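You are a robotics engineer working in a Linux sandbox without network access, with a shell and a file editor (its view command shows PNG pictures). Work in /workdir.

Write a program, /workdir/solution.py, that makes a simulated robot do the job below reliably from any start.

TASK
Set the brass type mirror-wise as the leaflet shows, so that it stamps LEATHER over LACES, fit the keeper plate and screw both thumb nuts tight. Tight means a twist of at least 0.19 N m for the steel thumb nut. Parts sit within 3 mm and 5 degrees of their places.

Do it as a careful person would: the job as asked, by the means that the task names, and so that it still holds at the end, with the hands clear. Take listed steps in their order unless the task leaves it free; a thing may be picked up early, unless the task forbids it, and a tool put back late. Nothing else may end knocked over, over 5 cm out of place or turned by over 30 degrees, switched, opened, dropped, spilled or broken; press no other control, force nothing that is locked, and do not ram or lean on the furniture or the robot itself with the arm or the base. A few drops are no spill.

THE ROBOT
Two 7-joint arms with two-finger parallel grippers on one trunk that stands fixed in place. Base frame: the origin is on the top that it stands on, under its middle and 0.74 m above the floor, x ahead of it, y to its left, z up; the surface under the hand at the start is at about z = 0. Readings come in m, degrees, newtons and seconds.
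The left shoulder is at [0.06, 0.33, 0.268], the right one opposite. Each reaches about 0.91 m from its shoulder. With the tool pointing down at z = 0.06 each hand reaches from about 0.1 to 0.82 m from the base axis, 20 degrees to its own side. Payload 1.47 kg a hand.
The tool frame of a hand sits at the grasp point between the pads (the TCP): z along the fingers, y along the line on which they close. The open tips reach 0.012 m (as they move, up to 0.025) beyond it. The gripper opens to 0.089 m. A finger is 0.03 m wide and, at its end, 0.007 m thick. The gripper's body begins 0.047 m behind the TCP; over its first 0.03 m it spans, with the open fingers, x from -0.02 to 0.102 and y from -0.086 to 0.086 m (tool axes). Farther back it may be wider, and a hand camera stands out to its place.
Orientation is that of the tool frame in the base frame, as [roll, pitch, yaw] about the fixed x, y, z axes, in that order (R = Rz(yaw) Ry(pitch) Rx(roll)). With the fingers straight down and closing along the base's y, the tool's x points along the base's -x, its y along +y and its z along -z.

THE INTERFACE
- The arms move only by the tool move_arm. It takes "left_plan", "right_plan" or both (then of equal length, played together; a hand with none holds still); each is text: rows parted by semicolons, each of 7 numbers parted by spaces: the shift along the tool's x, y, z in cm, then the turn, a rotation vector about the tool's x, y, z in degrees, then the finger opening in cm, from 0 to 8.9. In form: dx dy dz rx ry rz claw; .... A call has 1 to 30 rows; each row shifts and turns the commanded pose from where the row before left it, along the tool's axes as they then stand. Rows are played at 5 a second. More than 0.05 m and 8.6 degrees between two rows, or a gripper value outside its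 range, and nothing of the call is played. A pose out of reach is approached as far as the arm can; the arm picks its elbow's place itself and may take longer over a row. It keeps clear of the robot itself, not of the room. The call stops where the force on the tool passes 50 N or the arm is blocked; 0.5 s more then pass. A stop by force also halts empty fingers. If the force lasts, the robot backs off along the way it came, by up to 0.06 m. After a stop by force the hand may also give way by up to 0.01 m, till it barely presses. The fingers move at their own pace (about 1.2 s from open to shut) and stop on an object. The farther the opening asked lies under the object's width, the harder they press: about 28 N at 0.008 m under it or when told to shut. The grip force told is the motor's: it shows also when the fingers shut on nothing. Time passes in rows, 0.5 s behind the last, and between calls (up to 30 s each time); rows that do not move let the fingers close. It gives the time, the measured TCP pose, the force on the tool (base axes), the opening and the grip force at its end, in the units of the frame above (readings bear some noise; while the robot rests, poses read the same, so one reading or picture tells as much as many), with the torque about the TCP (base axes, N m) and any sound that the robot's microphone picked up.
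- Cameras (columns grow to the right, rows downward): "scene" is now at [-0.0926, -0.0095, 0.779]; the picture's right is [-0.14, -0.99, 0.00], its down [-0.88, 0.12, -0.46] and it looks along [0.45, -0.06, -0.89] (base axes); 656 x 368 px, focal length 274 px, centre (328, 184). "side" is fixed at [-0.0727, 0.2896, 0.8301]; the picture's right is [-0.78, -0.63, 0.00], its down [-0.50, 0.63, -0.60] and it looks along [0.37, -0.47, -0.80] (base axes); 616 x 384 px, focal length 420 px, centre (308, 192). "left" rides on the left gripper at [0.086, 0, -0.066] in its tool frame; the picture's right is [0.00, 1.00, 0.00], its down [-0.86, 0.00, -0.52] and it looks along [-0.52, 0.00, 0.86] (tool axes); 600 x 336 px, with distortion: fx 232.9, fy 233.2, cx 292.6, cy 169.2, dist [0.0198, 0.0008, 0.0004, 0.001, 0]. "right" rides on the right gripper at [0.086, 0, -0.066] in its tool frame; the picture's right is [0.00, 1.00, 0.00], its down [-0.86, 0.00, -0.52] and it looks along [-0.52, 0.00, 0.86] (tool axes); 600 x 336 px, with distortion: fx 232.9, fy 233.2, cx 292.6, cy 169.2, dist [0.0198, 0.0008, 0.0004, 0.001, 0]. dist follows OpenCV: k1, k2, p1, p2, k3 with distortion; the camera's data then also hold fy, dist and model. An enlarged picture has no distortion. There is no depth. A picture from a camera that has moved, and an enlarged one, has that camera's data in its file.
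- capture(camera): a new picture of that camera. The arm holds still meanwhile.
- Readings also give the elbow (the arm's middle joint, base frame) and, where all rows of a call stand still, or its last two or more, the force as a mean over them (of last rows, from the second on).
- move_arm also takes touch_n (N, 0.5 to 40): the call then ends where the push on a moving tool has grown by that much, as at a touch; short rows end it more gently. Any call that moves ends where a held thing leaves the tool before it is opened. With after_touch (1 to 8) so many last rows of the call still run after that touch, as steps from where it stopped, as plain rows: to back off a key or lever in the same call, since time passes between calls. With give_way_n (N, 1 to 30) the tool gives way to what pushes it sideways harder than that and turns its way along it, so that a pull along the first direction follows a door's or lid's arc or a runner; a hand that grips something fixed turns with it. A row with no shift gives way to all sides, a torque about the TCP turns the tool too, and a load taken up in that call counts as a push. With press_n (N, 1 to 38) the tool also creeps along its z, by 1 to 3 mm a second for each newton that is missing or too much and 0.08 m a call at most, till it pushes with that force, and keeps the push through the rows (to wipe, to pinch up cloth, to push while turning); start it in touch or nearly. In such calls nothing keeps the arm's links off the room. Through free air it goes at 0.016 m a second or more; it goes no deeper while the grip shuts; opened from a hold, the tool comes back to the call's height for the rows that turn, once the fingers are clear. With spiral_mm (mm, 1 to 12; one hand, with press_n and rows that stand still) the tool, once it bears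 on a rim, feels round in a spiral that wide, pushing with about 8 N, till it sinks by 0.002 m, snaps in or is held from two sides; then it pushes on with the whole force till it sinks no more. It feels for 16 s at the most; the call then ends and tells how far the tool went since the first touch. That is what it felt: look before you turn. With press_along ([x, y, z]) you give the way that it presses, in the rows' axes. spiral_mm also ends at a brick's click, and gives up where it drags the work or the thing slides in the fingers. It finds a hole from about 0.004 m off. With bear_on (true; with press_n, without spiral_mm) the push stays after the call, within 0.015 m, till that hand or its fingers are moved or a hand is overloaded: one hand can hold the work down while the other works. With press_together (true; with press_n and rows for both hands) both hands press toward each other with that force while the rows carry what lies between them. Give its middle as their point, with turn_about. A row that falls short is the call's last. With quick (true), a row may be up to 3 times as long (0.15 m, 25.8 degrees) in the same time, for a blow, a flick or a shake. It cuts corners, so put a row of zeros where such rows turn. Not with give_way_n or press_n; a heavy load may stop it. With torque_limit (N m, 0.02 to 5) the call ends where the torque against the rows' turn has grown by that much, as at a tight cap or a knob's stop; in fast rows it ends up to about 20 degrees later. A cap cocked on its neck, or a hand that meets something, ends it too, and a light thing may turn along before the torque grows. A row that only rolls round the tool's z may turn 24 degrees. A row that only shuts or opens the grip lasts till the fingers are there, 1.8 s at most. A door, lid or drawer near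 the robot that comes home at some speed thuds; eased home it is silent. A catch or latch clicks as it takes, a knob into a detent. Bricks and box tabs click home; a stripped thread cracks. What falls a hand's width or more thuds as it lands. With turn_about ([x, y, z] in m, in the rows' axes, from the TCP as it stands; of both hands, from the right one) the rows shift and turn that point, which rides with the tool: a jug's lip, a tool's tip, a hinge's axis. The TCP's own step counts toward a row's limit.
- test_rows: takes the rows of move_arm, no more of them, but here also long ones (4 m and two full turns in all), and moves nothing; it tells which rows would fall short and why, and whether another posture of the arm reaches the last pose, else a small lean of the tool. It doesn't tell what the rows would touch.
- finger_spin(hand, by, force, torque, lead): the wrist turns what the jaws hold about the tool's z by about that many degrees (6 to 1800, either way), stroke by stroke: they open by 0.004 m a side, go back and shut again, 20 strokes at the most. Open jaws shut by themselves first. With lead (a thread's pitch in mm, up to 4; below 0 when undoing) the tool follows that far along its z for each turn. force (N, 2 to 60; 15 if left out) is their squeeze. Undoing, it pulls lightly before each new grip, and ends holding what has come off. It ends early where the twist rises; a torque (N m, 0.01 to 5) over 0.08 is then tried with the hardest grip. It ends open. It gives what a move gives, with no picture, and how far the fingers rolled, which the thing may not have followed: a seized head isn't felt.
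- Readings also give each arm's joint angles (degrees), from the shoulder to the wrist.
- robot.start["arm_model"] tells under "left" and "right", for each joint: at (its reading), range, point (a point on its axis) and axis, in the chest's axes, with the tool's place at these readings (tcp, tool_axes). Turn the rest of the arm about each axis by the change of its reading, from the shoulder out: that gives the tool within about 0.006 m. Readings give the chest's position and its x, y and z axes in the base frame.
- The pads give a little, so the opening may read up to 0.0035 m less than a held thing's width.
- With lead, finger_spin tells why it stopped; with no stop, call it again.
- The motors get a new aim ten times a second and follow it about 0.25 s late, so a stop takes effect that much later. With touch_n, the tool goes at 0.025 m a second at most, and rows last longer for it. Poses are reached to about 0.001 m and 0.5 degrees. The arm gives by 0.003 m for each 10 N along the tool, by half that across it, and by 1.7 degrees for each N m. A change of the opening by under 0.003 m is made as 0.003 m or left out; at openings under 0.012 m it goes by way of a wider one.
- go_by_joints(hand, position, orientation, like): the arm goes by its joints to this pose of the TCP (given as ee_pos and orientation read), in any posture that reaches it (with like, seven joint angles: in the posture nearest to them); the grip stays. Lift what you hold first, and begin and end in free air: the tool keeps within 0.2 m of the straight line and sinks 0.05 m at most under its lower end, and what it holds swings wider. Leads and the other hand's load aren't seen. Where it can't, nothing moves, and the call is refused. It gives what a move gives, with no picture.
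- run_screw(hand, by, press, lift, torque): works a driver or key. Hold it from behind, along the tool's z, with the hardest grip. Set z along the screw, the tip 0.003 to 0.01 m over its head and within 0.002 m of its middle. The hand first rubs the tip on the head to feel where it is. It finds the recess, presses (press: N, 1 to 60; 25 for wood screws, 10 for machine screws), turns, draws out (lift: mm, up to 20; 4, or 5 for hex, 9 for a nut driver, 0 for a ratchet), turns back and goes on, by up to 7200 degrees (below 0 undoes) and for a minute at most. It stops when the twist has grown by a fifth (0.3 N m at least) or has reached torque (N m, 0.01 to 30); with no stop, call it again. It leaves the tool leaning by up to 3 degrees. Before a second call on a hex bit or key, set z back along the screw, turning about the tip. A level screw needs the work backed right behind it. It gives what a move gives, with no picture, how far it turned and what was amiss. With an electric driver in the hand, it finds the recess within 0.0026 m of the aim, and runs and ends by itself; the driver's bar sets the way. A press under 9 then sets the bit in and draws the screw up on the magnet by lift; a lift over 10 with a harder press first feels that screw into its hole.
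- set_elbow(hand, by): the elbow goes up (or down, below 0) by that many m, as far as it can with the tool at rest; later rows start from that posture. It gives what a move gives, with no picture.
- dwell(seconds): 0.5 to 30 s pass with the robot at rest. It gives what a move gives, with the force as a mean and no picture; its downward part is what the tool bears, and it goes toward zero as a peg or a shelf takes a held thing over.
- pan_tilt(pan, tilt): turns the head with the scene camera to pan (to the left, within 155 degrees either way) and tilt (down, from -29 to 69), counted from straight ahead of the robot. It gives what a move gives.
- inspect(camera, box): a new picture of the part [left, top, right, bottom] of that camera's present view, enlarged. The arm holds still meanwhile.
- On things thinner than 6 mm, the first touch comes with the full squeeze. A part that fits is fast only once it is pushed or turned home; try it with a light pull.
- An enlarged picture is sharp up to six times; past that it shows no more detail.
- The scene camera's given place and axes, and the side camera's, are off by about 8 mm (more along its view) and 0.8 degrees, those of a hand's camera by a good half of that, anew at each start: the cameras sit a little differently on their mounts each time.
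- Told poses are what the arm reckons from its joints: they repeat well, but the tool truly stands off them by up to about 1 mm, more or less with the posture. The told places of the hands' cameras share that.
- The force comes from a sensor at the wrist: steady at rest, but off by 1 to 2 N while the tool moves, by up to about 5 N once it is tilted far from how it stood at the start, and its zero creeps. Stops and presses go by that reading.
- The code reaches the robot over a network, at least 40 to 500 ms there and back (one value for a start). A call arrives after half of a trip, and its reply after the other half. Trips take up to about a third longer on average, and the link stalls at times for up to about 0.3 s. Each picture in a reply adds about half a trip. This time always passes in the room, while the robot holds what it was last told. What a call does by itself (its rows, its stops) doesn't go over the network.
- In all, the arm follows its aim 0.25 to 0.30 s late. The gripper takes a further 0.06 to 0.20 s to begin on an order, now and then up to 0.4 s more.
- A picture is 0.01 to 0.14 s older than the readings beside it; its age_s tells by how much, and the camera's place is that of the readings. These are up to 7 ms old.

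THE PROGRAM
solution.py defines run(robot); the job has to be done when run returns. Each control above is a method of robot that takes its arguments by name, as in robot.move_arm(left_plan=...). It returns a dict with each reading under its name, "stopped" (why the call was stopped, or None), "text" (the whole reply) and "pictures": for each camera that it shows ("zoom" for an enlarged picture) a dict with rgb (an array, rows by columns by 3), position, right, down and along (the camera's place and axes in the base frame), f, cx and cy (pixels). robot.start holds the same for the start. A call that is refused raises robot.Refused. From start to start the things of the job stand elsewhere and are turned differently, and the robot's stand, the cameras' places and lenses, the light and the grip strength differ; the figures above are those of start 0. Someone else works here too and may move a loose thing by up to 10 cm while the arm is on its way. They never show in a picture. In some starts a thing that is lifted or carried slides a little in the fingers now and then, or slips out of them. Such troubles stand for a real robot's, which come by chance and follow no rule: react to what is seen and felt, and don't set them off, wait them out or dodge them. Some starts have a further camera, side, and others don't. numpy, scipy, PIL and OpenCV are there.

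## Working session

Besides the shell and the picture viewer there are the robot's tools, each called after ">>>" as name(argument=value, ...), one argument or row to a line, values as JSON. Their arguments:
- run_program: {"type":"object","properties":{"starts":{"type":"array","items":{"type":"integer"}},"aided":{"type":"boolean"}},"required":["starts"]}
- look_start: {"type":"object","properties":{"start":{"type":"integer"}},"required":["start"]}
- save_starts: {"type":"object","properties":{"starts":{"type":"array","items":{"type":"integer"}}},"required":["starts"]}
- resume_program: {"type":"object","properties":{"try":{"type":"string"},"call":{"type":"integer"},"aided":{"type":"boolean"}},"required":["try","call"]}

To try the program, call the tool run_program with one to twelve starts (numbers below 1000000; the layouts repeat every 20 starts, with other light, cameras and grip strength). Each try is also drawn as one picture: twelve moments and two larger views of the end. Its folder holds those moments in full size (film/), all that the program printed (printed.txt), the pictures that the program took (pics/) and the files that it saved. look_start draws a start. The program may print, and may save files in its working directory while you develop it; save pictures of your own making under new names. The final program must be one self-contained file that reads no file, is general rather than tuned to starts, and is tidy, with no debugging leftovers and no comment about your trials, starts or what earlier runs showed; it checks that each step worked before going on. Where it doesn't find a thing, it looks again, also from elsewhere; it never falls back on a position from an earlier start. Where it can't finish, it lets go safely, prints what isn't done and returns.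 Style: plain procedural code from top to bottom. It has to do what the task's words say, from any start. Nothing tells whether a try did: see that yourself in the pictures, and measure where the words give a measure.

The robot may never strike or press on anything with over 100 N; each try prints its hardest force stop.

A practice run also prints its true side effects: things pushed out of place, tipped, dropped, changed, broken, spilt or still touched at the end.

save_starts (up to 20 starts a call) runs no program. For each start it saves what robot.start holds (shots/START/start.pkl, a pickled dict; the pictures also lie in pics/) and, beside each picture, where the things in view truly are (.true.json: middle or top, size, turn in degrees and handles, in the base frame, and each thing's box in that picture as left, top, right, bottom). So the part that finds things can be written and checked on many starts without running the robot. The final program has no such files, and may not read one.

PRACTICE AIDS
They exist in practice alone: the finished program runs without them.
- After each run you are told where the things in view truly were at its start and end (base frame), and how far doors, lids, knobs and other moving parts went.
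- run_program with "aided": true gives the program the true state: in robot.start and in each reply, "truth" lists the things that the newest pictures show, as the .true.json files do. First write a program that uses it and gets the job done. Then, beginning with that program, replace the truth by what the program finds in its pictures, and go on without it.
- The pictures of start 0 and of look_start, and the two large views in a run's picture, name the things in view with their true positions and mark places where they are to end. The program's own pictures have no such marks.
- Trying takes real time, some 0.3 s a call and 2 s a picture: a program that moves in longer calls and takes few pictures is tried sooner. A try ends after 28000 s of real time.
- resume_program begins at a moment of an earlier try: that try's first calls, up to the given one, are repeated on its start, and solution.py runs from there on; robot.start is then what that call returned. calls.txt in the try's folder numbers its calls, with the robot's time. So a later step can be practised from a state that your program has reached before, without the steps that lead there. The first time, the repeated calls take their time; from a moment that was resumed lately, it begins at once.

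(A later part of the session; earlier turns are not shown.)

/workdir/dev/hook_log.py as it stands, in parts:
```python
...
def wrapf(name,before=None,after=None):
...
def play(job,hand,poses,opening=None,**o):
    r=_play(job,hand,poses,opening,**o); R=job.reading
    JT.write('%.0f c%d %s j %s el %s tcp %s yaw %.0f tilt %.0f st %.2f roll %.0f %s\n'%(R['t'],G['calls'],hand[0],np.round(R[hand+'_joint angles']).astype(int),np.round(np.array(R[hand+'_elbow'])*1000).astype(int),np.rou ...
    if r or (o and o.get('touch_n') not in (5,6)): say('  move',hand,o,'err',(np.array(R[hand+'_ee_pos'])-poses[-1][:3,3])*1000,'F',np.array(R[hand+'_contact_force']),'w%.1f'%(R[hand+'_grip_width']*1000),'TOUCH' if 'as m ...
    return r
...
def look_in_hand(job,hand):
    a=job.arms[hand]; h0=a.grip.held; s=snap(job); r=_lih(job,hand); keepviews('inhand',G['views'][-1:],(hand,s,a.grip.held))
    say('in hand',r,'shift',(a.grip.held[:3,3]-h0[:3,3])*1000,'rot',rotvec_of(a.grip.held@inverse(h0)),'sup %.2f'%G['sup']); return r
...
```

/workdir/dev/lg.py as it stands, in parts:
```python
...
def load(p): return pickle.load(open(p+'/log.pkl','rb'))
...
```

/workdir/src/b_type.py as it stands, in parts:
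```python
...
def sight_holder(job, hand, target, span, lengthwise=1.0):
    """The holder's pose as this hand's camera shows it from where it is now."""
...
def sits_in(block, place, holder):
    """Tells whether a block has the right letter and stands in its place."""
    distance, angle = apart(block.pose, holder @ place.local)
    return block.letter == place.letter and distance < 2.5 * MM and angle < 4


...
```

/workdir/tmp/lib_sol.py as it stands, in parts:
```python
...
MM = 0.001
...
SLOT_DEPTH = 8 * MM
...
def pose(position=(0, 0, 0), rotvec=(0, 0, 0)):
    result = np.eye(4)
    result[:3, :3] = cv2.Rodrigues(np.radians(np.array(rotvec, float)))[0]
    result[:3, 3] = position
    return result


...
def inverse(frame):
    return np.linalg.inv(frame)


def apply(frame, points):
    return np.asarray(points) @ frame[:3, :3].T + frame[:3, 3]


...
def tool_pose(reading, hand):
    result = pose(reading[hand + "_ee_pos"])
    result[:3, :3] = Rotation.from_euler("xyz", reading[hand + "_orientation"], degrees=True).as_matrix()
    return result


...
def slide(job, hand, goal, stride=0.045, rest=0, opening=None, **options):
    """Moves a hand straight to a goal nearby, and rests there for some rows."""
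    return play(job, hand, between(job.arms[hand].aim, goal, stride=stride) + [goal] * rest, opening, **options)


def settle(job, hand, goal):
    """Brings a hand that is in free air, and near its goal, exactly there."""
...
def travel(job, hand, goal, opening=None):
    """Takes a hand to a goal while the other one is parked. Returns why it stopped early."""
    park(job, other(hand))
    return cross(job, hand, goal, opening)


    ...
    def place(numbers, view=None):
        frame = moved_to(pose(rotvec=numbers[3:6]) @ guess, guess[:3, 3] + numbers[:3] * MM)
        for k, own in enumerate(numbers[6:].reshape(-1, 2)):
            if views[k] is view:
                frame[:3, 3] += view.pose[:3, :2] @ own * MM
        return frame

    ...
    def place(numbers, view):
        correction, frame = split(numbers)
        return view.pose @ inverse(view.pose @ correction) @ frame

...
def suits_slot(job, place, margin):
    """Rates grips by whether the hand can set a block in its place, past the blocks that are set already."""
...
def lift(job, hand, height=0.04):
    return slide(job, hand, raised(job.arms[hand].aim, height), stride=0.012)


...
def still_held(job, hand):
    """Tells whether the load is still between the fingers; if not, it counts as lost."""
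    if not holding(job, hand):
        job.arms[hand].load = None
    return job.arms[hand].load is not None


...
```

```bash
cd /workdir && cat src/b_type.py src/c_plate.py src/d_nuts.py src/e_run.py; cat dev/hook_log.py dev/build.py dev/brief.sh
```

```text
# ---------------------------------------------------------------- setting the type

def type_places(job):
    """The places of the letters in the order of setting. As the type is mirrored, a word runs from right to left."""
    places = []
    for word, x, half_length in ROWS:
        for k, letter in enumerate(word):
            local = pose((x, -half_length + (2 * k + 1) * BLOCK_HALF[0], BLOCK_HALF[2] - SLOT_DEPTH), (0, 0, -90))
            places.append(Record(letter=letter, local=local, pose=job.holder @ local, last=k == len(word) - 1,
                                 name=f"letter {k + 1} of {word}"))
    return places


def sight_holder(job, hand, target, span, lengthwise=1.0):
    """The holder's pose as this hand's camera shows it from where it is now."""
    arm = job.arms[hand]
    view = hand_view(job, hand, target, span)
    screens = [thing_solid(thing) for thing in job.things]
    if arm.load is not None:
        screens.append(placed(view.tool @ arm.grip.held, SOLIDS[arm.load.kind]))
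    frame, support = fit_pose([view], HOLDER_OUTLINE, None, arm.holder, (1, lengthwise, 0.01, 0.01, 0.01, 0.3),
                              (2, 1.2, 0.8), joined(screens))
    return frame if support > 0.5 else None


def insert(job, hand, place):
    """Lowers the held block into its place and slides it up to its neighbour. Returns the holder as seen, or None."""
    arm = job.arms[hand]

    def tool_at(holder, gap, height):
        return holder @ pose((0, gap, height)) @ place.local @ inverse(arm.grip.held)

    def offset_from(tool):
        return (tool_pose(job.reading, hand) - tool)[:3, 3] @ job.holder[:3, :3]

    above = SLOT_DEPTH + 2.5 * MM
    for sidestep in (0, 0, 0.7 * MM, -0.7 * MM):
        stopped = travel(job, hand, tool_at(arm.holder, 3 * MM, 0.03))
        if not still_held(job, hand) or stopped or not look_in_hand(job, hand):
            return None
        seen = sight_holder(job, hand, place.pose[:3, 3], 0.17, 0.05)
        if seen is None or not np.isfinite(suits_slot(job, place, 0)(hand, arm.grip.held[None], arm.grip.width)):
            return None
        holder, gap = seen @ pose((sidestep, 0, 0)), 3 * MM
        stopped = slide(job, hand, tool_at(holder, gap, above), stride=3 * MM, touch_n=5)
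        if place.last and not stopped:  # there is little room left, so the neighbour is felt for first
            slide(job, hand, tool_at(holder, -2.5 * MM, above), stride=0.7 * MM, touch_n=3)
            gap = offset_from(tool_at(holder, 0, above))[1] + MM
        if not (stopped or settle(job, hand, tool_at(holder, gap, above))):
            slide(job, hand, tool_at(holder, gap, -2.5 * MM), stride=MM, touch_n=8)
            floor = offset_from(tool_at(holder, gap, 0))[2]
            if floor < 2.5 * MM and still_held(job, hand):
                slide(job, hand, tool_at(holder, gap, floor + 0.5 * MM))
                if not place.last:
                    slide(job, hand, tool_at(holder, -2.5 * MM, floor + 0.5 * MM), stride=0.7 * MM, touch_n=3)
                    slide(job, hand, tool_pose(job.reading, hand))
                return seen
        lift(job, hand, 0.02)
        if not still_held(job, hand):
            return None
    return None


def sits_in(block, place, holder):
    """Tells whether a block has the right letter and stands in its place."""
    distance, angle = apart(block.pose, holder @ place.local)
    return block.letter == place.letter and distance < 2.5 * MM and angle < 4


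def check_block(job, hand, block, place, holder):
    """Looks at a block that has just been set, and enters it as done if it stands as it should."""
    view = hand_view(job, hand, place.pose[:3, 3], 0.09)
    frame, support = fit_pose([view], LETTER_EDGES[place.letter], None, holder @ place.local,
                              (1.5, 1.5, 0.3, 1, 1, 2), (2, 1.2, 0.8, 0.5))
    block.letter, block.pose, _ = read_letter([view], frame)
    if support > 0.7 and sits_in(block, place, holder):
        job.things.append(block)
    else:
        block, holder = examine(job, place.pose[:3, 3], 0.012), job.holder
    if block is not None and sits_in(block, place, holder):
        block.done, block.pose = True, place.pose
    return block is not None and block.done


def next_block(job, letter):
    """The loose block that has this letter or, if none shows it, one whose face is hidden."""
    for _ in range(3):
        take_stock(job)
        loose = [thing for thing in job.things if thing.kind == "block" and not thing.done]
        fitting = [block for block in loose if block.letter in (letter, None)]
        if fitting:
            return min(fitting, key=lambda block: (block.letter is None, round(slant(block.pose[:3, 2]) / 60),
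                                                   apart(block.pose, job.holder)[0]))
        for block in loose:
            forget(job, block)
    raise RuntimeError(f"no block with the letter {letter} is to be found")


def set_letter(job, place):
    for _ in range(20):
        block = next_block(job, place.letter)
        grip = None
        if block.letter and slant(block.pose[:3, 2]) < 8:
            grip = plan_grip(job, block, suits_slot(job, place, 2 * MM))
        if grip is None:
            rearrange(job, block)
        elif pick(job, block, grip):
            holder = insert(job, grip.hand, place)
            if holder is not None:
                release(job, grip.hand, 4 * MM)
                if check_block(job, grip.hand, block, place, holder):
                    return
            elif still_held(job, grip.hand):
                put_down(job, grip.hand)
    raise RuntimeError(f"{place.name} does not go into its place")


# ---------------------------------------------------------------- the keeper plate

PLATE_SEAT = pose((0, 0, PLATE_HALF[2]))


def lower_plate(job, hand):
    """Lowers the held plate over the type and the studs. Tells whether it got down to the holder."""
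    arm = job.arms[hand]

    def tool_at(holder, x=0, y=0, z=0):
        return holder @ pose((x, y, z)) @ PLATE_SEAT @ inverse(arm.grip.held)

    for nudge in ((0, 0), (0, 0), (0, 0.8), (0, -0.8), (0.7, 0), (-0.7, 0)):
        camera_side = np.sign(arm.grip.held[0, 1])
        stopped = travel(job, hand, tool_at(arm.holder, -0.05, 0.035 * camera_side, 0.035))
        if not still_held(job, hand) or stopped or not look_in_hand(job, hand):
            return False
        holder = sight_holder(job, hand, job.holder[:3, 3], 0.35)
        reach = fingertip(arm.grip.width) - arm.grip.held[2, 3] - PLATE_HALF[2]
        if holder is None or slant(arm.grip.held[:3, 2] * -1) > 8:
            return False
        holder = holder @ pose((*np.multiply(nudge, MM), 0))
        if not (slide(job, hand, tool_at(holder, z=0.03), stride=0.015, rest=1)
                or settle(job, hand, tool_at(holder, z=0.02))):
            slide(job, hand, tool_at(holder, z=max(reach, 0) - 2 * MM), stride=MM, touch_n=7)
            if arm.aim[2, 3] - tool_at(holder)[2, 3] < max(reach, 0) + 2.5 * MM and still_held(job, hand):
                return True
        lift(job, hand, 0.02)
        if not still_held(job, hand):
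            return False
    return False


def put_plate_back(job, hand):
    """Lays the held plate down where it was taken from."""
    arm = job.arms[hand]
    plate = arm.load
    tool = plate.pose @ inverse(arm.grip.held)
    if not travel(job, hand, raised(tool, 0.025)):
        slide(job, hand, raised(tool, -3 * MM), stride=1.5 * MM, touch_n=5)
    release(job, hand)


def plate_seated(job, plate):
    seat = job.holder @ PLATE_SEAT
    distance, angle = apart(plate.pose, seat)
    return distance < 2 * MM and angle < 1.5


def fit_plate(job):
    for _ in range(8):
        plate = plate_of(job)
        if plate_seated(job, plate):
            plate.done, plate.pose = True, job.holder @ PLATE_SEAT
            return
        grip = plan_grip(job, plate, suits_studs(job))
        if grip is None:
            clear_round(job, plate)
        elif pick(job, plate, grip):
            if lower_plate(job, grip.hand):
                release(job, grip.hand)
                examine_plate(job, job.holder[:3, 3])
            elif still_held(job, grip.hand):
                put_plate_back(job, grip.hand)
    raise RuntimeError("the keeper plate does not go on")


# ---------------------------------------------------------------- the thumb nuts

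def nut_seat(holder, side, height=0.0):
    """Where a nut is when it lies at a height over the plate, on the stud at one side."""
    return apply(holder, (0, side * STUD_Y, 2 * PLATE_HALF[2] + NUT_HALF[2] + height))


def spinning_attitude(hand, point):
    """The tool's attitude, straight down, that leaves the wrist room to turn either way."""
    yaw = min(range(0, 360, 5), key=lambda angle: abs(posture(hand, tool_down(point, angle))[1][6]))
    return tool_down((0, 0, 0), yaw)


def start_nut(job, hand, side):
    """Lowers the held nut onto a stud. Returns the nut's seat as this hand finds it, or None."""
    arm = job.arms[hand]
    attitude = spinning_attitude(hand, nut_seat(job.holder, side))

    def tool_at(holder, height):
        return moved_to(attitude, nut_seat(holder, side, height) - apply(attitude, arm.grip.held[:3, 3]))

    for nudge in ((0, 0), (0, 0), (1.2, 0), (-1.2, 0), (0, 1.2), (0, -1.2)):
        stopped = travel(job, hand, tool_at(arm.holder, 0.035))
        if not still_held(job, hand) or stopped or not look_in_hand(job, hand) or abs(arm.grip.held[2, 2]) < 0.995:
            return None
        holder = sight_holder(job, hand, nut_seat(job.holder, 0.7 * side), 0.17)
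        if holder is None:
            return None
        holder = holder @ pose((*np.multiply(nudge, MM), 0))
        if not (slide(job, hand, tool_at(holder, 0.014), stride=3 * MM, touch_n=5)
                or settle(job, hand, tool_at(holder, 0.014))):
            slide(job, hand, tool_at(holder, 2 * MM), stride=0.8 * MM, touch_n=5)
            height = job.reading[hand + "_ee_pos"][2] - tool_at(holder, 0)[2, 3]
            if height < 8 * MM and still_held(job, hand):
                return nut_seat(holder, side)
        lift(job, hand, 0.02)
        if not still_held(job, hand):
            return None
    return None


def tighten(job, hand, seat):
    """Turns the nut on a stud down, a turn at a time, until the wrist feels the twist asked for twice over."""
    arm = job.arms[hand]
    attitude, felt = spinning_attitude(hand, seat), 0
    for _ in range(14):
        job.reading = job.robot.finger_spin(hand=hand, by=360, lead=1, torque=NUT_TORQUE)
        arm.aim, arm.opening, arm.load = tool_pose(job.reading, hand), job.reading[hand + "_grip_width"], None
        felt = felt + 1 if "torque asked" in (job.reading["stopped"] or "") else 0
        if felt == 2:
            break
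        set_grip(job, hand, 2 * NUT_HALF[0] + 7 * MM)
        tool = moved_to(attitude, (*arm.aim[:2, 3], seat[2] - 2 * MM + fingertip(2 * NUT_HALF[0])))
        if slide(job, hand, tool, stride=2 * MM):
            break
    lift(job, hand)
    return felt == 2


def nut_on_stud(job, side):
    """How high a nut on this stud stands over the plate, or None if there is none."""
    views = look_at(job, nut_seat(job.holder, side), CLOSE_LOOKS, 0.12)
    fits = [fit_pose(views, NUT_EDGES, NUT_CORE, pose(nut_seat(job.holder, side, height * MM)),
                     (1.5, 1.5, 1.5, 2, 2, 0.01), (2.5, 2, 1.2, 0.8), surroundings(job)) for height in (0, 3, 6, 9)]
    frame, support = max(fits, key=lambda fit: fit[1])
    offset = frame[:3, 3] - nut_seat(job.holder, side)
    return offset[2] if support > 0.6 and np.hypot(*offset[:2]) < 3 * MM else None


def fit_nut(job, side):
    seat = nut_seat(job.holder, side)
    for _ in range(12):
        take_stock(job)
        loose = [thing for thing in job.things if thing.kind == "nut" and not thing.done]
        if not loose:
            break
        nut = min(loose, key=lambda thing: -side * thing.pose[1, 3])
        grip = plan_grip(job, nut, suits_spinning(seat))
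        if grip is None:
            rearrange(job, nut)
        elif pick(job, nut, grip):
            felt_seat = start_nut(job, grip.hand, side)
            if felt_seat is not None:
                tight = tighten(job, grip.hand, felt_seat)
                height = nut_on_stud(job, side)
                if tight and height is not None and height < 1.5 * MM:
                    nut.done, nut.pose = True, pose(seat)
                    job.things.append(nut)
                    return
            elif still_held(job, grip.hand):
                put_down(job, grip.hand)
    raise RuntimeError("a thumb nut is not tight")


# ---------------------------------------------------------------- the job

def run(robot):
    job = new_job(robot)
    set_up(job)
    for place in type_places(job):
        set_letter(job, place)
    fit_plate(job)
    for side in (-1, 1):
        fit_nut(job, side)
    for hand in HANDS:
        park(job, hand)
import pickle, time, sys, traceback
np.set_printoptions(precision=1,suppress=True,linewidth=200)
LOG=[]; JT=open('joints.txt','w'); TXT=open('log.txt','w'); G={'depth':0,'calls':0}
def say(*a):
    j=G.get('job'); TXT.write('%6.1f c%-4d'%(j.reading['t'] if j else 0,G['calls'])+'  '*G['depth']+' '.join(str(x) for x in a)+'\n'); TXT.flush()
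def P(f): return '%s %s'%(f[:3,3]*1000,rotvec_of(f))
def TH(t): return 'None' if t is None else '%s %s %s tilt%.0f yaw%.1f s%.2f'%(t.kind,t.letter,t.pose[:3,3]*1000,slant(t.pose[:3,2]),heading(t.pose[:3,0]),getattr(t,'score',0))
_mv=make_view
def make_view(picture,correction):
    v=_mv(picture,correction); v.png=cv2.imencode('.jpg',picture['rgb'],[1,95])[1]; v.call=G['calls']; G.setdefault('views',[]).append(v); return v
def wrapf(name,before=None,after=None):
    f=globals()[name]
    def g(*a,**k):
        if before: say(name,before(*a,**k)); G['depth']+=1
        try: r=f(*a,**k)
        finally:
            if before: G['depth']-=1
        if after:
            s=after(r,*a,**k)
            if s is not None: say('=',name,s)
        return r
    globals()[name]=g
def keepviews(tag,views,extra):
    LOG.append((tag,G['calls'],[{k:x for k,x in vars(v).items() if k!='rgb'} for v in views],extra))
def snap(j): return pickle.loads(pickle.dumps(Record(**{k:x for k,x in vars(j).items() if k not in('robot','reading','lenses')})))
_play=play
def play(job,hand,poses,opening=None,**o):
    r=_play(job,hand,poses,opening,**o); R=job.reading
    JT.write('%.0f c%d %s j %s el %s tcp %s yaw %.0f tilt %.0f st %.2f roll %.0f %s\n'%(R['t'],G['calls'],hand[0],np.round(R[hand+'_joint angles']).astype(int),np.round(np.array(R[hand+'_elbow'])*1000).astype(int),np.round(np.array(R[hand+'_ee_pos'])*1000).astype(int),swing_and_yaw(tool_pose(R,hand))[1],slant(-tool_pose(R,hand)[:3,2]),posture(hand,tool_pose(R,hand))[0],posture(hand,tool_pose(R,hand))[1][6],' '.join(l for l in R['text'].split('\n') if 'out of reach' in l)[:300])); JT.flush()
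    if r or (o and o.get('touch_n') not in (5,6)): say('  move',hand,o,'err',(np.array(R[hand+'_ee_pos'])-poses[-1][:3,3])*1000,'F',np.array(R[hand+'_contact_force']),'w%.1f'%(R[hand+'_grip_width']*1000),'TOUCH' if 'as much as was asked' in (r or '') else (r or '')[:110])
    return r
wrapf('cross',after=lambda r,*a,**k: r and r[:150])
wrapf('set_letter',lambda j,p:p.name)
wrapf('rearrange',lambda j,t:TH(t))
wrapf('put_down',lambda j,h:h)
wrapf('overviews',lambda j,b:b)
wrapf('examine',after=lambda r,j,s,*a:'%s -> %s'%(s[:2]*1000,TH(r)))
wrapf('examine_plate',after=lambda r,j,s,*a:TH(r))
wrapf('look_at',after=lambda r,j,s,*a:keepviews('look',r,(s,snap(j))))
wrapf('pick',lambda j,t,g:'%s | %s w%.0f open%.0f tilt%.0f cost%.1f held %s'%(TH(t),g.hand,g.width*1000,g.opening*1000,slant(-g.tool[:3,2]),g.cost,g.held[:3,3]*1000),lambda r,j,t,g:'%s w%.1f'%(r,j.reading[g.hand+'_grip_width']*1000))
_lih=look_in_hand
def look_in_hand(job,hand):
    a=job.arms[hand]; h0=a.grip.held; s=snap(job); r=_lih(job,hand); keepviews('inhand',G['views'][-1:],(hand,s,a.grip.held))
    say('in hand',r,'shift',(a.grip.held[:3,3]-h0[:3,3])*1000,'rot',rotvec_of(a.grip.held@inverse(h0)),'sup %.2f'%G['sup']); return r
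_fe=fit_edges
def fit_edges(*a,**k):
    r=_fe(*a,**k); G['sup']=r[1]; return r
_hv=hand_view
def hand_view(job,hand,target,span):
    v=_hv(job,hand,target,span)
    who=sys._getframe(1).f_code.co_name
    if who in('pick','check_block','sight_holder'): keepviews(who,[v],(hand,target,snap(job)))
    return v
wrapf('sight_holder',after=lambda r,j,h,*a:'None' if r is None else P(inverse(j.arms[h].holder)@r)+' sup %.2f'%G['sup'])
wrapf('insert',None,lambda r,*a:'FAILED' if r is None else None)
wrapf('start_nut',lambda j,h,s:s,lambda r,*a:r)
wrapf('tighten',lambda j,h,*a:h,lambda r,*a:r)
wrapf('nut_on_stud',None,lambda r,*a:r)
wrapf('lower_plate',lambda j,h:h,lambda r,*a:r)
_si=sits_in
def sits_in(block,place,holder):
    r=_si(block,place,holder)
    if G['calls']!=G.get('skip'): say('sits',r,block.letter,P(inverse(holder@place.local)@block.pose))
    G['skip']=G['calls']
    return r
_nj=new_job
class Counter:
    def __init__(s,r): s.r=r; s.start=r.start; s.Refused=r.Refused
    def __getattr__(s,n):
        f=getattr(s.r,n)
        def g(**k):
            G['calls']+=1; R=f(**k)
            for line in R['text'].split('\n'):
                if any(w in line for w in('sound','heard','thud','crack','click')): say('  SOUND',line[:150])
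            if 'right_elbow' in R and G.get('job') and G['job'].holder is not None: G['elbow']=min(G.get('elbow',0),R['right_elbow'][1]-G['job'].holder[1,3])
            if n=='go_by_joints': h=k['hand']; JT.write('%.0f c%d HOP %s j %s like %s %s\n'%(R['t'],G['calls'],h[0],np.round(R[h+'_joint angles']).astype(int),np.round(k['like']).astype(int),R['stopped']))
            if n=='finger_spin': h=k['hand']; say('spin',k,'z %.1f'%(R[h+'_ee_pos'][2]*1000),np.array(R[h+'_ee_pos'][:2])*1000,'j7',R[h+'_joint angles'][6],R['stopped'],{x:R[x] for x in R if not x.startswith(('left','right','chest','head')) and x not in('text','pictures','truth','t','stopped')},R['text'].split('\n')[-1][:200])
            return R
        return g
def new_job(robot):
    G['job']=_nj(robot); return G['job']
_run=run
def run(robot):
    t0=time.process_time()
    try: _run(Counter(robot))
    except Exception:
        say(traceback.format_exc()); print(traceback.format_exc()[-500:])
    finally:
        say('end cpu %.0f elbow %.2f'%(time.process_time()-t0,G.get('elbow',0)))
        pickle.dump((LOG,snap(G['job'])),open('log.pkl','wb'))
import sys,glob
s=''.join(open(f).read() for f in sorted(glob.glob('/workdir/src/*.py'))).rstrip()+'\n'
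for h in sys.argv[1:]: s+='\n\n'+open(h).read()
open('/workdir/solution.py','w').write(s)
compile(s,'solution.py','exec')
#!/bin/bash
# brief.sh run : the unusual lines of a log
grep -E "set_letter|FAILED|False|SOUND|cross|out of reach|None$|rearrange|Error|end cpu|spin|start_nut|tighten|nut_on|plate" $1/log.txt | grep -v "overviews False" | cut -c1-${2:-150}
```

```bash
cd /workdir && cat dev/hook_ins.py; cat runs/016*/log.txt | tail -60 | cut -c1-260; echo; cat dev/hook_nut1.py; cat dev/mkresume.py
```

```text
def run(robot):
    job=new_job(robot); set_up(job); plate_of(job)
    T=[t for t in robot.start['truth'] if 'block' in t['name'] and abs(t['centre'][2]-0.026)<0.001 and t['centre'][0]>0.27]
    T.sort(key=lambda t:-min(np.linalg.norm(np.subtract(t['centre'],u['centre'])) for u in robot.start['truth'] if u is not t))
    b=examine(job,np.array(T[0]['centre'])); place=type_places(job)[3]
    g=plan_grip(job,b,suits_slot(job,place,0.002)); pick(job,b,g); hand=g.hand; arm=job.arms[hand]
    def tool_at(holder,x,height): return holder@pose((x,0,height))@place.local@inverse(arm.grip.held)
    travel(job,hand,tool_at(arm.holder,0,0.03)); look_in_hand(job,hand); H=sight_holder(job,hand,place.pose[:3,3],0.17,0.05)
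    def off(): return ((tool_pose(job.reading,hand)-tool_at(H,0,0))[:3,3]@job.holder[:3,:3]*1000).round(1),np.array(job.reading[hand+'_contact_force'])
    for x in (0,0.6,-0.6,1.2,-1.2,1.8,-1.8):
        slide(job,hand,tool_at(H,x*MM,0.0105),stride=0.003); settle(job,hand,tool_at(H,x*MM,0.0105)); a=off()[0]
        s=slide(job,hand,tool_at(H,x*MM,0.003),stride=MM,touch_n=8); say('PROBE',x,a,*off(),bool(s))
        slide(job,hand,raised(arm.aim,0.008),stride=0.002)
    for mode in('press','pos','spiral'):
      for x in (1.8,-1.8):
        slide(job,hand,tool_at(H,x*MM,0.0105),stride=0.003); settle(job,hand,tool_at(H,x*MM,0.0105))
        s=slide(job,hand,tool_at(H,x*MM,0.003),stride=MM,touch_n=6); say(mode,'TOP',x,*off(),bool(s))
        if mode=='spiral':
            s=play(job,hand,[arm.aim]*3,press_n=6,spiral_mm=3); say(mode,*off(),s)
        else:
          a0=arm.aim
          for side in(2.2,-2.2):
            if mode=='press': s=slide(job,hand,pose(job.holder[:3,0]*side*MM)@moved_to(a0,(*a0[:2,3],arm.aim[2,3])),stride=0.3*MM,press_n=4)
            else: s=slide(job,hand,pose(job.holder[:3,0]*side*MM+[0,0,-0.002])@a0,stride=0.3*MM)
            say(mode,'SWEEP',side,*off(),s)
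            if off()[0][2]<7: break
        arm.aim=tool_pose(job.reading,hand)
        slide(job,hand,raised(arm.aim,0.012),stride=0.002)
      travel(job,hand,tool_at(arm.holder,0,0.03)); look_in_hand(job,hand)
    put_down(job,hand)
  97.8 c71  overviews False
 124.5 c88  = examine_plate plate None [248.8  66.2  23.7] tilt2 yaw0.3 s0.94
 158.4 c109 = examine [ 307. -213.] -> block E [ 307.  -212.3   26.2] tilt0 yaw49.7 s1.13
 158.4 c109 pick block E [ 307.  -212.3   26.2] tilt0 yaw49.7 s1.13 | left w18 open27 tilt0 cost0.6 held [ 0.   0.  24.1]
 177.6 c119 = pick True w18.1
 186.9 c125 in hand True shift [0.6 1.3 0.1] rot [-0.  -0.8  0.3] sup 0.86
 186.9 c126 = sight_holder [0.3 0.  0. ] [ 0.   0.  -0.1] sup 0.97
 195.6 c131   move left {'touch_n': 8} err [ 0.1 -0.5  5.4] F [-0.5  0.4  1.2] w18.1 TOUCH
 195.6 c131 PROBE 0 [-0.4 -0.1 10.3] [ 0.1 -0.5  8.4] [-0.5  0.4  1.2] True
 204.2 c137   move left {'touch_n': 8} err [ 0.3 -0.4  0.8] F [ 2.3 -0.2  0.9] w18.1 
 204.2 c137 PROBE 0.6 [ 0.2 -0.  10.8] [ 0.9 -0.4  3.8] [ 2.3 -0.2  0.9] False
 211.7 c142   move left {'touch_n': 8} err [ 0.7 -0.2  5.4] F [-0.6  0.4  1.1] w18.1 TOUCH
 211.7 c142 PROBE -0.6 [-0.5 -0.2 10.5] [ 0.1 -0.2  8.4] [-0.6  0.4  1.1] True
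 220.3 c148   move left {'touch_n': 8} err [ 0.3 -0.   0.7] F [-0.5 -0.1  0. ] w18.1 
 220.3 c148 PROBE 1.2 [ 1.   0.1 10.9] [ 1.5 -0.   3.7] [-0.5 -0.1  0. ] False
 228.7 c154   move left {'touch_n': 8} err [ 0.3 -0.3  5.4] F [-0.3  0.   1. ] w18.1 TOUCH
 228.7 c154 PROBE -1.2 [-1.7  0.2 10.4] [-0.9 -0.3  8.4] [-0.3  0.   1. ] True
 237.6 c160   move left {'touch_n': 8} err [-0.3 -0.3  0.2] F [-0.5 -0.1 -0.2] w18.1 
 237.6 c160 PROBE 1.8 [ 1.3 -0.3 10.4] [ 1.5 -0.3  3.2] [-0.5 -0.1 -0.2] False
 246.4 c166   move left {'touch_n': 8} err [ 0.1 -0.9  5.2] F [-0.5 -0.2  1. ] w18.1 TOUCH
 246.4 c166 PROBE -1.8 [-2.1 -0.6 10.5] [-1.7 -0.9  8.2] [-0.5 -0.2  1. ] True
 255.4 c172 press TOP 1.8 [1.6 0.9 3.8] [-0.6  0.   0.1] False
 257.8 c173   move left {'press_n': 4} err [-2.   0.4 -3. ] F [-5.4  0.9  2.3] w18.1 
 257.8 c173 press SWEEP 2.2 [ 2.   0.4 -0. ] [-5.4  0.9  2.3] None
 267.1 c179   move left {'touch_n': 6} err [ 0.4 -0.9  5.3] F [-0.5  0.2  1.3] w18.1 TOUCH
 267.1 c179 press TOP -1.8 [-1.4 -0.9  8.3] [-0.5  0.2  1.3] True
 269.4 c180   move left {'press_n': 4} err [-0.2 -0.  -0.1] F [-1.6 -0.1  3.2] w18.1 
 269.4 c180 press SWEEP 2.2 [ 0.6 -0.9  8.2] [-1.6 -0.1  3.2] None
 273.0 c181   move left {'press_n': 4} err [0.9 1.  0.2] F [ 0.6 -0.2  3.3] w18.1 
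 273.0 c181 press SWEEP -2.2 [-2.7  0.1  8.4] [ 0.6 -0.2  3.3] None
 278.6 c186 in hand True shift [-0.1  0.   0. ] rot [ 0.1 -0.1 -0.1] sup 0.86
 287.1 c191 pos TOP 1.8 [ 2.2 -1.1  3.1] [-0.6 -0.3  0. ] False
 289.9 c192 pos SWEEP 2.2 [ 2.4 -1.2  0.7] [-4.9 -0.1  1. ] None
 298.9 c198   move left {'touch_n': 6} err [0.5 0.  5.2] F [-0.4  0.1  1.1] w18.1 TOUCH
 298.9 c198 pos TOP -1.8 [-1.3  0.   8.2] [-0.4  0.1  1.1] True
 301.7 c199 pos SWEEP 2.2 [-0.   0.4  8. ] [-1.5  0.8  5.5] None
 305.5 c200 pos SWEEP -2.2 [-2.7  0.1  8.1] [1.  0.5 4.5] None
 311.1 c205 in hand True shift [-0.  0.  0.] rot [ 0.   0.  -0.1] sup 0.86
 316.1 c207 spiral TOP 1.8 [1.7 0.2 2.7] [-0.4 -0.2 -0.1] False
 323.9 c208   move left {'press_n': 6, 'spiral_mm': 3} err [-1.2 -0.1 -2.8] F [-1.  -0.5  1.3] w18.1 stopped in row 3 (left hand): it sank and bears again, or is held from two sides; the commanded pose is now th
 323.9 c208 spiral [ 0.6 -0.1  0.2] [-1.  -0.5  1.3] stopped in row 3 (left hand): it sank and bears again, or is held from two sides; the commanded pose is now the measured one
 332.7 c214   move left {'touch_n': 6} err [0.8 0.3 5.1] F [-0.4  0.2  1.1] w18.1 TOUCH
 332.7 c214 spiral TOP -1.8 [-1.   0.3  8.1] [-0.4  0.2  1.1] True
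 337.1 c215   move left {'press_n': 6, 'spiral_mm': 3} err [ 1.5  0.3 -8. ] F [-0.6 -0.2  1.1] w18.1 stopped in row 3 (left hand): it sank and bears again, or is held from two sides; the commanded pose is now th
 337.1 c215 spiral [0.5 0.6 0.1] [-0.6 -0.2  1.1] stopped in row 3 (left hand): it sank and bears again, or is held from two sides; the commanded pose is now the measured one
 342.9 c220 in hand True shift [-0.  0.  0.] rot [0. 0. 0.] sup 0.86
 342.9 c220 put_down left
 348.3 c225   in hand True shift [-0. -0.  0.] rot [ 0.1  0.  -0.1] sup 0.88
 352.1 c227     move left {'touch_n': 4} err [ 0.8 -0.  14.2] F [-0.6  0.   0.1] w18.1 TOUCH
 361.8 c234   in hand True shift [-0. -0.  0.] rot [ 0.  -0.   0.1] sup 0.86
 367.3 c236     move left {'touch_n': 4} err [0.  0.6 3.8] F [-0.7  0.1  1.2] w18.1 TOUCH
 382.2 c248   = examine [368.8 216.2] -> block E [367.  216.7  26.2] tilt0 yaw-105.0 s1.16
 382.2 c248 end cpu 19 elbow -0.47

def run(robot):
    job=new_job(robot); set_up(job)
    fit_plate(job)
    for t in [t for t in robot.start['truth'] if 'nut' in t['name']]:
        examine(job,np.array(t.get('centre',t.get('middle'))))
    for side in (-1,1):
        nut=min([t for t in job.things if t.kind=='nut' and not t.done],key=lambda t:-side*t.pose[1,3])
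        seat=nut_seat(job.holder,side)
        grip=plan_grip(job,nut,suits_spinning(seat))
        if not pick(job,nut,grip): continue
        hand=grip.hand; arm=job.arms[hand]
        att=tool_down((0,0,0),spinning_yaw(hand,seat))
        def tool_at(holder,h): return moved_to(att,nut_seat(holder,side,h)-apply(att,arm.grip.held[:3,3]))
        travel(job,hand,tool_at(arm.holder,0.035),rest=2)
        look_in_hand(job,hand)
        holder=sight_holder(job,hand,nut_seat(job.holder,side*0.7),0.17)
        settle(job,hand,tool_at(holder,0.014))
        hand_view(job,hand,seat,0.07)
        slide(job,hand,tool_at(holder,0.002),stride=0.8*MM,touch_n=5)
        z0=tool_at(holder,0)[2,3]
        say('touch height %.1f'%((job.reading[hand+'_ee_pos'][2]-z0)*1000))
        hand_view(job,hand,seat,0.07)
        for k in range(5):
            R=job.reading=robot.finger_spin(hand=hand,by=720,lead=1,torque=0.3)
            say('spin',R['text'][:600].replace('\n',' | ') if k==0 else R['text'].split('\n')[0][:400])
            say('h %.1f'%((R[hand+'_ee_pos'][2]-z0)*1000),'dxy',(np.array(R[hand+'_ee_pos'])-tool_at(holder,0)[:3,3])[:2]*1000,'F',np.array(R[hand+'_contact_force']),'w',R[hand+'_grip_width'],'j7',R[hand+'_joint angles'][6],R['stopped'])
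            arm.aim=tool_pose(R,hand)
            hand_view(job,hand,seat,0.07)
            if R['stopped'] or 'twist' in R['text']: break
        arm.opening=R[hand+'_grip_width']; arm.load=None; lift(job,hand)
        nut.done=True
        r=examine(job,seat)
        if r: r.done=True
# usage: mkresume.py run_folder call hook_body.py [more hooks]  -> solution.py that resumes with the job snapshot nearest before call
import sys,pickle,base64,zlib,subprocess,json,glob,numpy as np
run,call,body=sys.argv[1],int(sys.argv[2]),sys.argv[3]
L,J=pickle.load(open(run+'/log.pkl','rb'))
if call>0:
    best=[e for e in L if e[1]<=call][-1]
    J=[x for x in best[3] if hasattr(x,'arms')][0]; print('snapshot',best[0],best[1])
st=run.rstrip('/').split('start')[-1]
lens={}
for cam in('scene','left','right'):
    f=sorted(glob.glob(run+'/pics/000_%s.json'%cam))
    j=json.load(open(f[0])); lens[cam]={k:j[k] for k in('f','cx','cy','position')}
blob=base64.b64encode(zlib.compress(pickle.dumps((J,lens)))).decode()
open('/workdir/tmp/hook_resume.py','w').write('''
import base64,zlib,pickle
def resumed(robot):
    job,lens=pickle.loads(zlib.decompress(base64.b64decode("%s")))
    for c in lens: lens[c]['rgb']=np.zeros((368,656,3) if c=='scene' else (336,600,3),np.uint8)
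    job.robot,job.lenses=robot,lens
    job.reading=robot.dwell(seconds=0.5)
    for h in HANDS: job.arms[h].aim=tool_pose(job.reading,h)
    G['job']=job
    return job
'''%blob+open(body).read()+'\n'+open('/workdir/dev/hook_log.py').read())
subprocess.run(['python3','/workdir/dev/build.py','/workdir/tmp/hook_resume.py'])
```

```bash
cd /workdir && ls runs/016*/ runs/016*/pics | head -50; cat dev/t_inhand.py; cat dev/lg.py
```

```text
runs/016_start4/:
calls.txt
film
film.png
joints.txt
log.pkl
log.txt
pics
printed.txt
solution.py

runs/016_start4/pics:
000_left.json
000_left.png
000_right.json
000_right.png
000_scene.json
000_scene.png
000_side.json
000_side.png
007_scene.json
007_scene.png
008_zoom.json
008_zoom.png
009_zoom.json
009_zoom.png
019_zoom.json
019_zoom.png
023_zoom.json
023_zoom.png
026_zoom.json
026_zoom.png
030_zoom.json
030_zoom.png
034_zoom.json
034_zoom.png
037_zoom.json
037_zoom.png
041_zoom.json
041_zoom.png
044_zoom.json
044_zoom.png
061_zoom.json
061_zoom.png
064_zoom.json
064_zoom.png
068_zoom.json
068_zoom.png
071_zoom.json
071_zoom.png
import sys; sys.path.insert(0,'/workdir/dev')
from lg import *
np.set_printoptions(precision=1,suppress=True,linewidth=200)
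S=lib(); ims=[]
for r in sys.argv[2:]:
    L,J=load(r)
    for tag,call,views,extra in L:
        if tag!='inhand': continue
        hand,job,held=extra; arm=job.arms[hand]; th=arm.load
        if sys.argv[1] not in(th.kind,str(call)): continue
        v=view_of(S,views[0]); m=S.model_of(th.kind,th.letter); c=S.CORES[th.kind]
        im=draw(S,v,v.tool@arm.grip.held,m,c,col=(0,255,0)); im=draw(S,v,v.tool@held,m,c,im); ims.append(im)
sheet(ims,2,'/workdir/tmp/m.png',1)
import pickle,sys,glob,numpy as np,cv2
sys.path.insert(0,'/workdir')
def load(p): return pickle.load(open(p+'/log.pkl','rb'))
def img(v): return cv2.imdecode(v['png'],1)
def sheet(ims,cols,out,scale=1):
    ims=[cv2.resize(np.clip(i,0,255).astype(np.uint8),None,fx=scale,fy=scale,interpolation=cv2.INTER_AREA) for i in ims]
    h=max(i.shape[0] for i in ims); w=max(i.shape[1] for i in ims); rows=-(-len(ims)//cols)
    S=np.zeros((rows*h,cols*w,3),np.uint8)
    for k,i in enumerate(ims):
        if i.ndim==2: i=np.dstack([i]*3)
        S[k//cols*h:k//cols*h+i.shape[0],k%cols*w:k%cols*w+i.shape[1]]=i
    cv2.imwrite(out,S[...,::-1])
import json,os
def lib():
    import types
    m=types.ModuleType('sol'); s=''.join(open(f).read() for f in sorted(glob.glob('/workdir/src/*.py')))
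    open('/workdir/tmp/lib_sol.py','w').write(s); exec(compile(s,'/workdir/tmp/lib_sol.py','exec'),m.__dict__); return m
def pic(path):
    j=json.load(open(path[:-4]+'.json')); j['rgb']=cv2.imread(path)[...,::-1]; return j
def view_of(S,d):
    v=S.Record(**d); v.rgb=cv2.GaussianBlur(img(d).astype(np.float32),(0,0),0.8); return v
def draw(S,v,frame,model,core=None,im=None,col=(255,0,0)):
    im=np.clip(v.rgb,0,255).astype(np.uint8).copy() if im is None else im
    p=S.seen_edges(model,core,frame,v.pose[:3,3])
    for x,y in S.project(v,S.apply(frame,p[:,:3])):
        if abs(x)<2000 and abs(y)<2000: cv2.circle(im,(int(round(x*16)),int(round(y*16))),16,col,-1,shift=4)
    return im
def looks(S,pattern='/workdir/runs/00[78]*'):
    for r in sorted(glob.glob(pattern)):
        L,T,J=load(r)
        if J is None: continue
        for t in T:
            vs=[e[1] for e in L if e[0][0]=='look' and e[0][1]==t['name'] and np.allclose(e[0][2],t['centre'])]
            if vs: yield r.split('_')[-1],t,[view_of(S,v) for v in vs],J
```

```bash
cd /workdir && python3 dev/t_inhand.py 125 runs/016_start4; grep -h "in hand" runs/011*/log.txt runs/014*/log.txt | cut -c1-120 | head -60
```

```text
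 320.9 c147     in hand True shift [1.8 0.  1.7] rot [-0.  -1.4  0.1] sup 0.91
 360.5 c171     in hand True shift [ 0.7  0.1 -0.1] rot [0.1 0.  0. ] sup 0.89
 405.8 c196     in hand True shift [0.6 0.2 2. ] rot [ 0.  -2.6  0.2] sup 0.94
 448.6 c219     in hand True shift [1.2 0.1 0. ] rot [ 0.  -0.7  0.2] sup 0.84
 451.8 c222     in hand True shift [ 0.  0. -0.] rot [ 0.  -0.1  0. ] sup 0.88
 484.8 c242     in hand True shift [1.5 0.1 0. ] rot [-0.  -0.2  0.2] sup 0.86
 488.1 c245     in hand True shift [-0.1  0.   0. ] rot [ 0.  -0.3  0. ] sup 0.86
 522.0 c265     in hand True shift [ 0.3  0.1 -0. ] rot [-0.   0.   0.2] sup 0.86
 559.7 c287     in hand True shift [0.3 0.1 0. ] rot [ 0.  -0.5  0.1] sup 0.87
 594.0 c306     in hand True shift [ 1.4  0.1 -0. ] rot [-0.   0.4  0.2] sup 0.88
 597.0 c309     in hand True shift [ 0.  0. -0.] rot [ 0.  0. -0.] sup 0.88
 631.3 c329     in hand True shift [1.5 0.1 0. ] rot [-0.  -0.2  0.2] sup 0.94
 634.4 c332     in hand True shift [-0.1  0.   0. ] rot [-0.  -0.2  0. ] sup 0.94
 665.4 c350     in hand True shift [ 0.8  0.1 -0. ] rot [-0.   0.2  0.1] sup 0.88
 703.4 c372     in hand True shift [ 0.1  0.1 -0. ] rot [-0.  -0.3  0.1] sup 0.89
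 744.8 c396       in hand True shift [-0.7 -0.   0. ] rot [-0.   0.5  0.1] sup 0.84
 784.7 c416       in hand True shift [-0.4  0.1 -0. ] rot [-0.   0.1  0.2] sup 0.81
 875.9 c459       in hand True shift [1.5 0.1 0. ] rot [0. 1. 0.] sup 0.91
 918.2 c480     in hand True shift [1.7 0.1 0.1] rot [ 0.  -1.2  0.2] sup 0.91
 926.9 c488     in hand True shift [-0.1 -0.   0. ] rot [-0.  -0.6  0.2] sup 0.90
 933.4 c494     in hand True shift [-0.  0.  0.] rot [ 0.  -0.1  0.1] sup 0.89
 938.6 c499     in hand True shift [-0. -0.  0.] rot [ 0.  -0.   0.1] sup 0.90
 947.6 c506     in hand True shift [-0.  0.  0.] rot [ 0.  -0.1  0. ] sup 0.84
 986.6 c526     in hand True shift [0.4 0.1 0. ] rot [-0.  -1.   0.1] sup 0.86
1069.7 c571       in hand True shift [-2.  -0.3  4.4] rot [  0.  -23.5   0.2] sup 0.70
1108.7 c591       in hand True shift [ 1.   0.1 -0. ] rot [-0.1  0.1  0.3] sup 0.82
1146.1 c611     in hand True shift [ 0.6  0.2 -0.1] rot [ 0.1 -0.6  0. ] sup 0.87
1190.7 c636     in hand True shift [-0.1  0.   2.2] rot [-0.   1.2  0.3] sup 0.61
1231.6 c660     in hand True shift [1.2 0.1 0. ] rot [-0.  -0.3  0.2] sup 0.87
1272.7 c684     in hand True shift [ 0.4  0.2 -0.1] rot [-0.  -0.6  0.3] sup 0.88
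1341.7 c722   in hand True shift [ 0.4  0.  -0.2] rot [ 0.2 -0.3  0.3] sup 0.61
 413.3 c262   in hand True shift [0.5 0.4 1. ] rot [ 0.   0.  -0.1] sup 0.88
 456.9 c288   in hand True shift [ 0.9  0.4 -0. ] rot [ 0.2 -0.1 -0.4] sup 0.88
 501.1 c316   in hand True shift [ 0.8  0.6 -0. ] rot [ 0.1  0.2 -0.2] sup 0.88
 548.1 c346   in hand True shift [0.2 0.6 4.1] rot [ 0.1  3.  -0.2] sup 0.86
 592.2 c374       in hand True shift [0.4 0.4 0. ] rot [ 0.   0.7 -0.1] sup 0.98
 645.8 c404       in hand True shift [1.7 0.4 0. ] rot [-0.   0.9  0. ] sup 0.92
 696.3 c435       in hand True shift [0.1 0.3 0. ] rot [ 0.  -0.1 -0.1] sup 0.71
 746.8 c465       in hand True shift [0.8 0.1 0. ] rot [-0.   1.2  0. ] sup 0.84
 791.8 c493       in hand True shift [-3.6  0.2  1.3] rot [ 0.  -3.6 -0.2] sup 0.79
 853.7 c530       in hand True shift [0.4 0.1 0. ] rot [ 0.   0.8 -0.2] sup 0.94
 901.9 c560   in hand True shift [ 1.1  0.4 -0. ] rot [ 0.1 -0.2 -0.4] sup 0.79
 944.2 c588   in hand True shift [-0.1  0.5  0. ] rot [ 0.   0.3 -0.3] sup 0.87
 991.5 c618   in hand True shift [ 1.5  0.2 -0. ] rot [ 0.1 -0.1 -0.2] sup 0.89
1112.0 c677       in hand True shift [ 1.4  0.3 -0. ] rot [ 0.  -0.1 -0.3] sup 0.83
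1182.1 c705       in hand True shift [1.1 0.3 0. ] rot [ 0.1 -0.4 -0.3] sup 0.82
1252.3 c733       in hand True shift [ 0.7  0.2 -0. ] rot [ 0.1  0.  -0.3] sup 0.86
1324.5 c761       in hand True shift [2.1 0.3 0. ] rot [ 0.1 -0.6 -0.4] sup 0.86
 338.6 c244   in hand True shift [ 1.4  1.3 -0.3] rot [-0.  -1.1  0.1] sup 0.84
 395.2 c282   in hand True shift [1.  1.4 0.7] rot [0.1 0.2 0.1] sup 0.86
 438.0 c310   in hand True shift [1.1 1.4 0. ] rot [ 0.1 -0.3 -0.1] sup 0.83
 479.4 c338   in hand True shift [0.2 1.4 0. ] rot [ 0.  -0.2  0. ] sup 0.77
 523.4 c367       in hand True shift [0.5 1.1 0. ] rot [0.1 0.1 0.1] sup 0.79
 572.6 c399       in hand True shift [1.5 0.4 0. ] rot [ 0.  1. -0.] sup 0.79
 623.9 c432       in hand True shift [1.  0.3 0. ] rot [ 0.   0.2 -0.2] sup 0.73
 669.1 c461   in hand True shift [-0.3  1.4  0.7] rot [-0.  -0.3  0.2] sup 0.61
 683.2 c472   in hand True shift [ 0.  0. -0.] rot [-0.  0.  0.] sup 0.75
 697.0 c483   in hand True shift [ 0.  0. -0.] rot [-0.   0.1  0. ] sup 0.76
 735.9 c511   in hand True shift [ 0.1  1.4 -0. ] rot [0.  0.2 0.1] sup 0.84
 749.6 c522   in hand True shift [-0.1  0.   0. ] rot [ 0.  -0.1  0. ] sup 0.87
```

View /workdir/tmp/m.png

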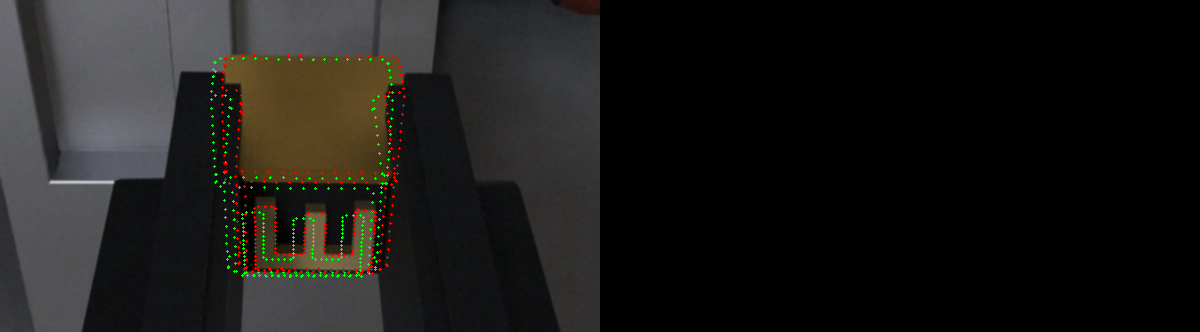

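```bash
cd /workdir && python3 - <<'E'
import re
s=open('src/b_type.py').read()
a=s.index('def insert('); b=s.index('def sits_in(')
s=s[:a]+'''def feel_for_fit(job, hand):
    """Lets the load, which bears on a rim, feel round in a small spiral until it sinks."""
    play(job, hand, [job.arms[hand].aim] * 3, press_n=6, spiral_mm=3)


def insert(job, hand, place):
    """Lowers the held block into its place and slides it up to its neighbour. Returns the holder as seen, or None."""
    arm = job.arms[hand]

    def tool_at(gap, height, aside=0.0):
        return holder @ pose((aside, gap, height)) @ place.local @ inverse(arm.grip.held)

    def offset():
        """Where the block is from its place: aside, along the slot and up."""
        return (tool_pose(job.reading, hand) - tool_at(0, 0))[:3, 3] @ holder[:3, :3]

    above = SLOT_DEPTH + 2.5 * MM
    for _ in range(3):
        holder, gap = arm.holder, 3 * MM
        stopped = travel(job, hand, tool_at(gap, 0.03))
        if not still_held(job, hand) or stopped or not look_in_hand(job, hand):
            return None
        holder = sight_holder(job, hand, place.pose[:3, 3], 0.17, 0.05)
        if holder is None or not np.isfinite(suits_slot(job, place, 0)(hand, arm.grip.held[None], arm.grip.width)):
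            return None
        stopped = slide(job, hand, tool_at(gap, above), stride=3 * MM, touch_n=5)
        if place.last and not stopped:  # there is little room left, so the neighbour is felt for first
            slide(job, hand, tool_at(-2.5 * MM, above), stride=0.7 * MM, touch_n=3)
            gap = offset()[1] + MM
        if not (stopped or settle(job, hand, tool_at(gap, above))):
            slide(job, hand, tool_at(gap, -2.5 * MM), stride=MM, touch_n=8)
            if 2.5 * MM < offset()[2] < above and still_held(job, hand):
                feel_for_fit(job, hand)
            aside, gap, floor = offset()
            if floor < 2.5 * MM and still_held(job, hand):
                slide(job, hand, tool_at(gap, floor + 0.5 * MM, aside))
                if not place.last:
                    slide(job, hand, tool_at(-2.5 * MM, floor + 0.5 * MM, aside), stride=0.7 * MM, touch_n=3)
                    slide(job, hand, tool_pose(job.reading, hand))
                return holder
        lift(job, hand, 0.02)
        if not still_held(job, hand):
            return None
    return None


'''+s[b:]
open('src/b_type.py','w').write(s)
h=open('dev/hook_log.py').read()
h=h.replace("""            G['calls']+=1; R=f(**k)
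""","""            G['calls']+=1; R=f(**k)
            if R.get('truth'): G['truth']=R['truth']
""")
h=h.replace("""'sup %.2f'%G['sup']); return r
_fe""","""'sup %.2f'%G['sup'],TR(a.load.kind,(G['views'][-1].tool@a.grip.held)[:3,3])); return r
def TR(kind,p):
    T=[np.array(t.get('centre',t.get('top'))) for t in G.get('truth',[]) if kind in t['name']]
    if not T: return ''
    d=min((t-p for t in T),key=np.linalg.norm); return 'TRUE-EST %s'%(d@G['job'].holder[:3,:3]*1000)
_fe""")
h=h.replace("""+' sup %.2f'%G['sup'])
wrapf('insert'""","""+' sup %.2f '%G['sup']+TR('holder',apply(r,(0.039,0,0))))
wrapf('insert'""")
open('dev/hook_log.py','w').write(h)
E
python3 -c "
import pickle
s=pickle.load(open('/workdir/shots/4/start.pkl','rb')); print(s.keys())
"; ls shots/4 shots/4/pics; python3 -c "
import json,glob
j=json.load(open(sorted(glob.glob('/workdir/shots/4/pics/*scene*true.json'))[0]))
for t in j[:30] if isinstance(j,list) else j.items(): print(str(t)[:200])
" | head -30
```

```text
dict_keys(['stopped', 'text', 't', 'left_ee_pos', 'left_orientation', 'left_contact_force', 'left_ft_torque', 'left_grip_width', 'left_finger_force', 'left_joint angles', 'left_elbow', 'right_ee_pos', 'right_orientation', 'right_contact_force', 'right_ft_torque', 'right_grip_width', 'right_finger_force', 'right_joint angles', 'right_elbow', 'chest position', 'chest axes', 'head pan, tilt', 'pictures', 'arm_model'])
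shots/4:
pics
start.pkl

shots/4/pics:
000_left.json
000_left.png
000_left.true.json
000_right.json
000_right.png
000_right.true.json
000_scene.json
000_scene.png
000_scene.true.json
000_side.json
000_side.png
000_side.true.json
('time_s', 0.0)
('things', [{'name': 'type holder', 'centre': [0.389, 0.065, 0.029], 'size': [0.21, 0.154, 0.029], 'yaw': -90.0, 'tilt': 0, 'foot_top_z': [0.014, 0.043], 'box': [318, 149, 389, 199]}, {'name': 'letter
```

```bash
cd /workdir && python3 dev/build.py dev/hook_log.py
```

```text
(no output)
```

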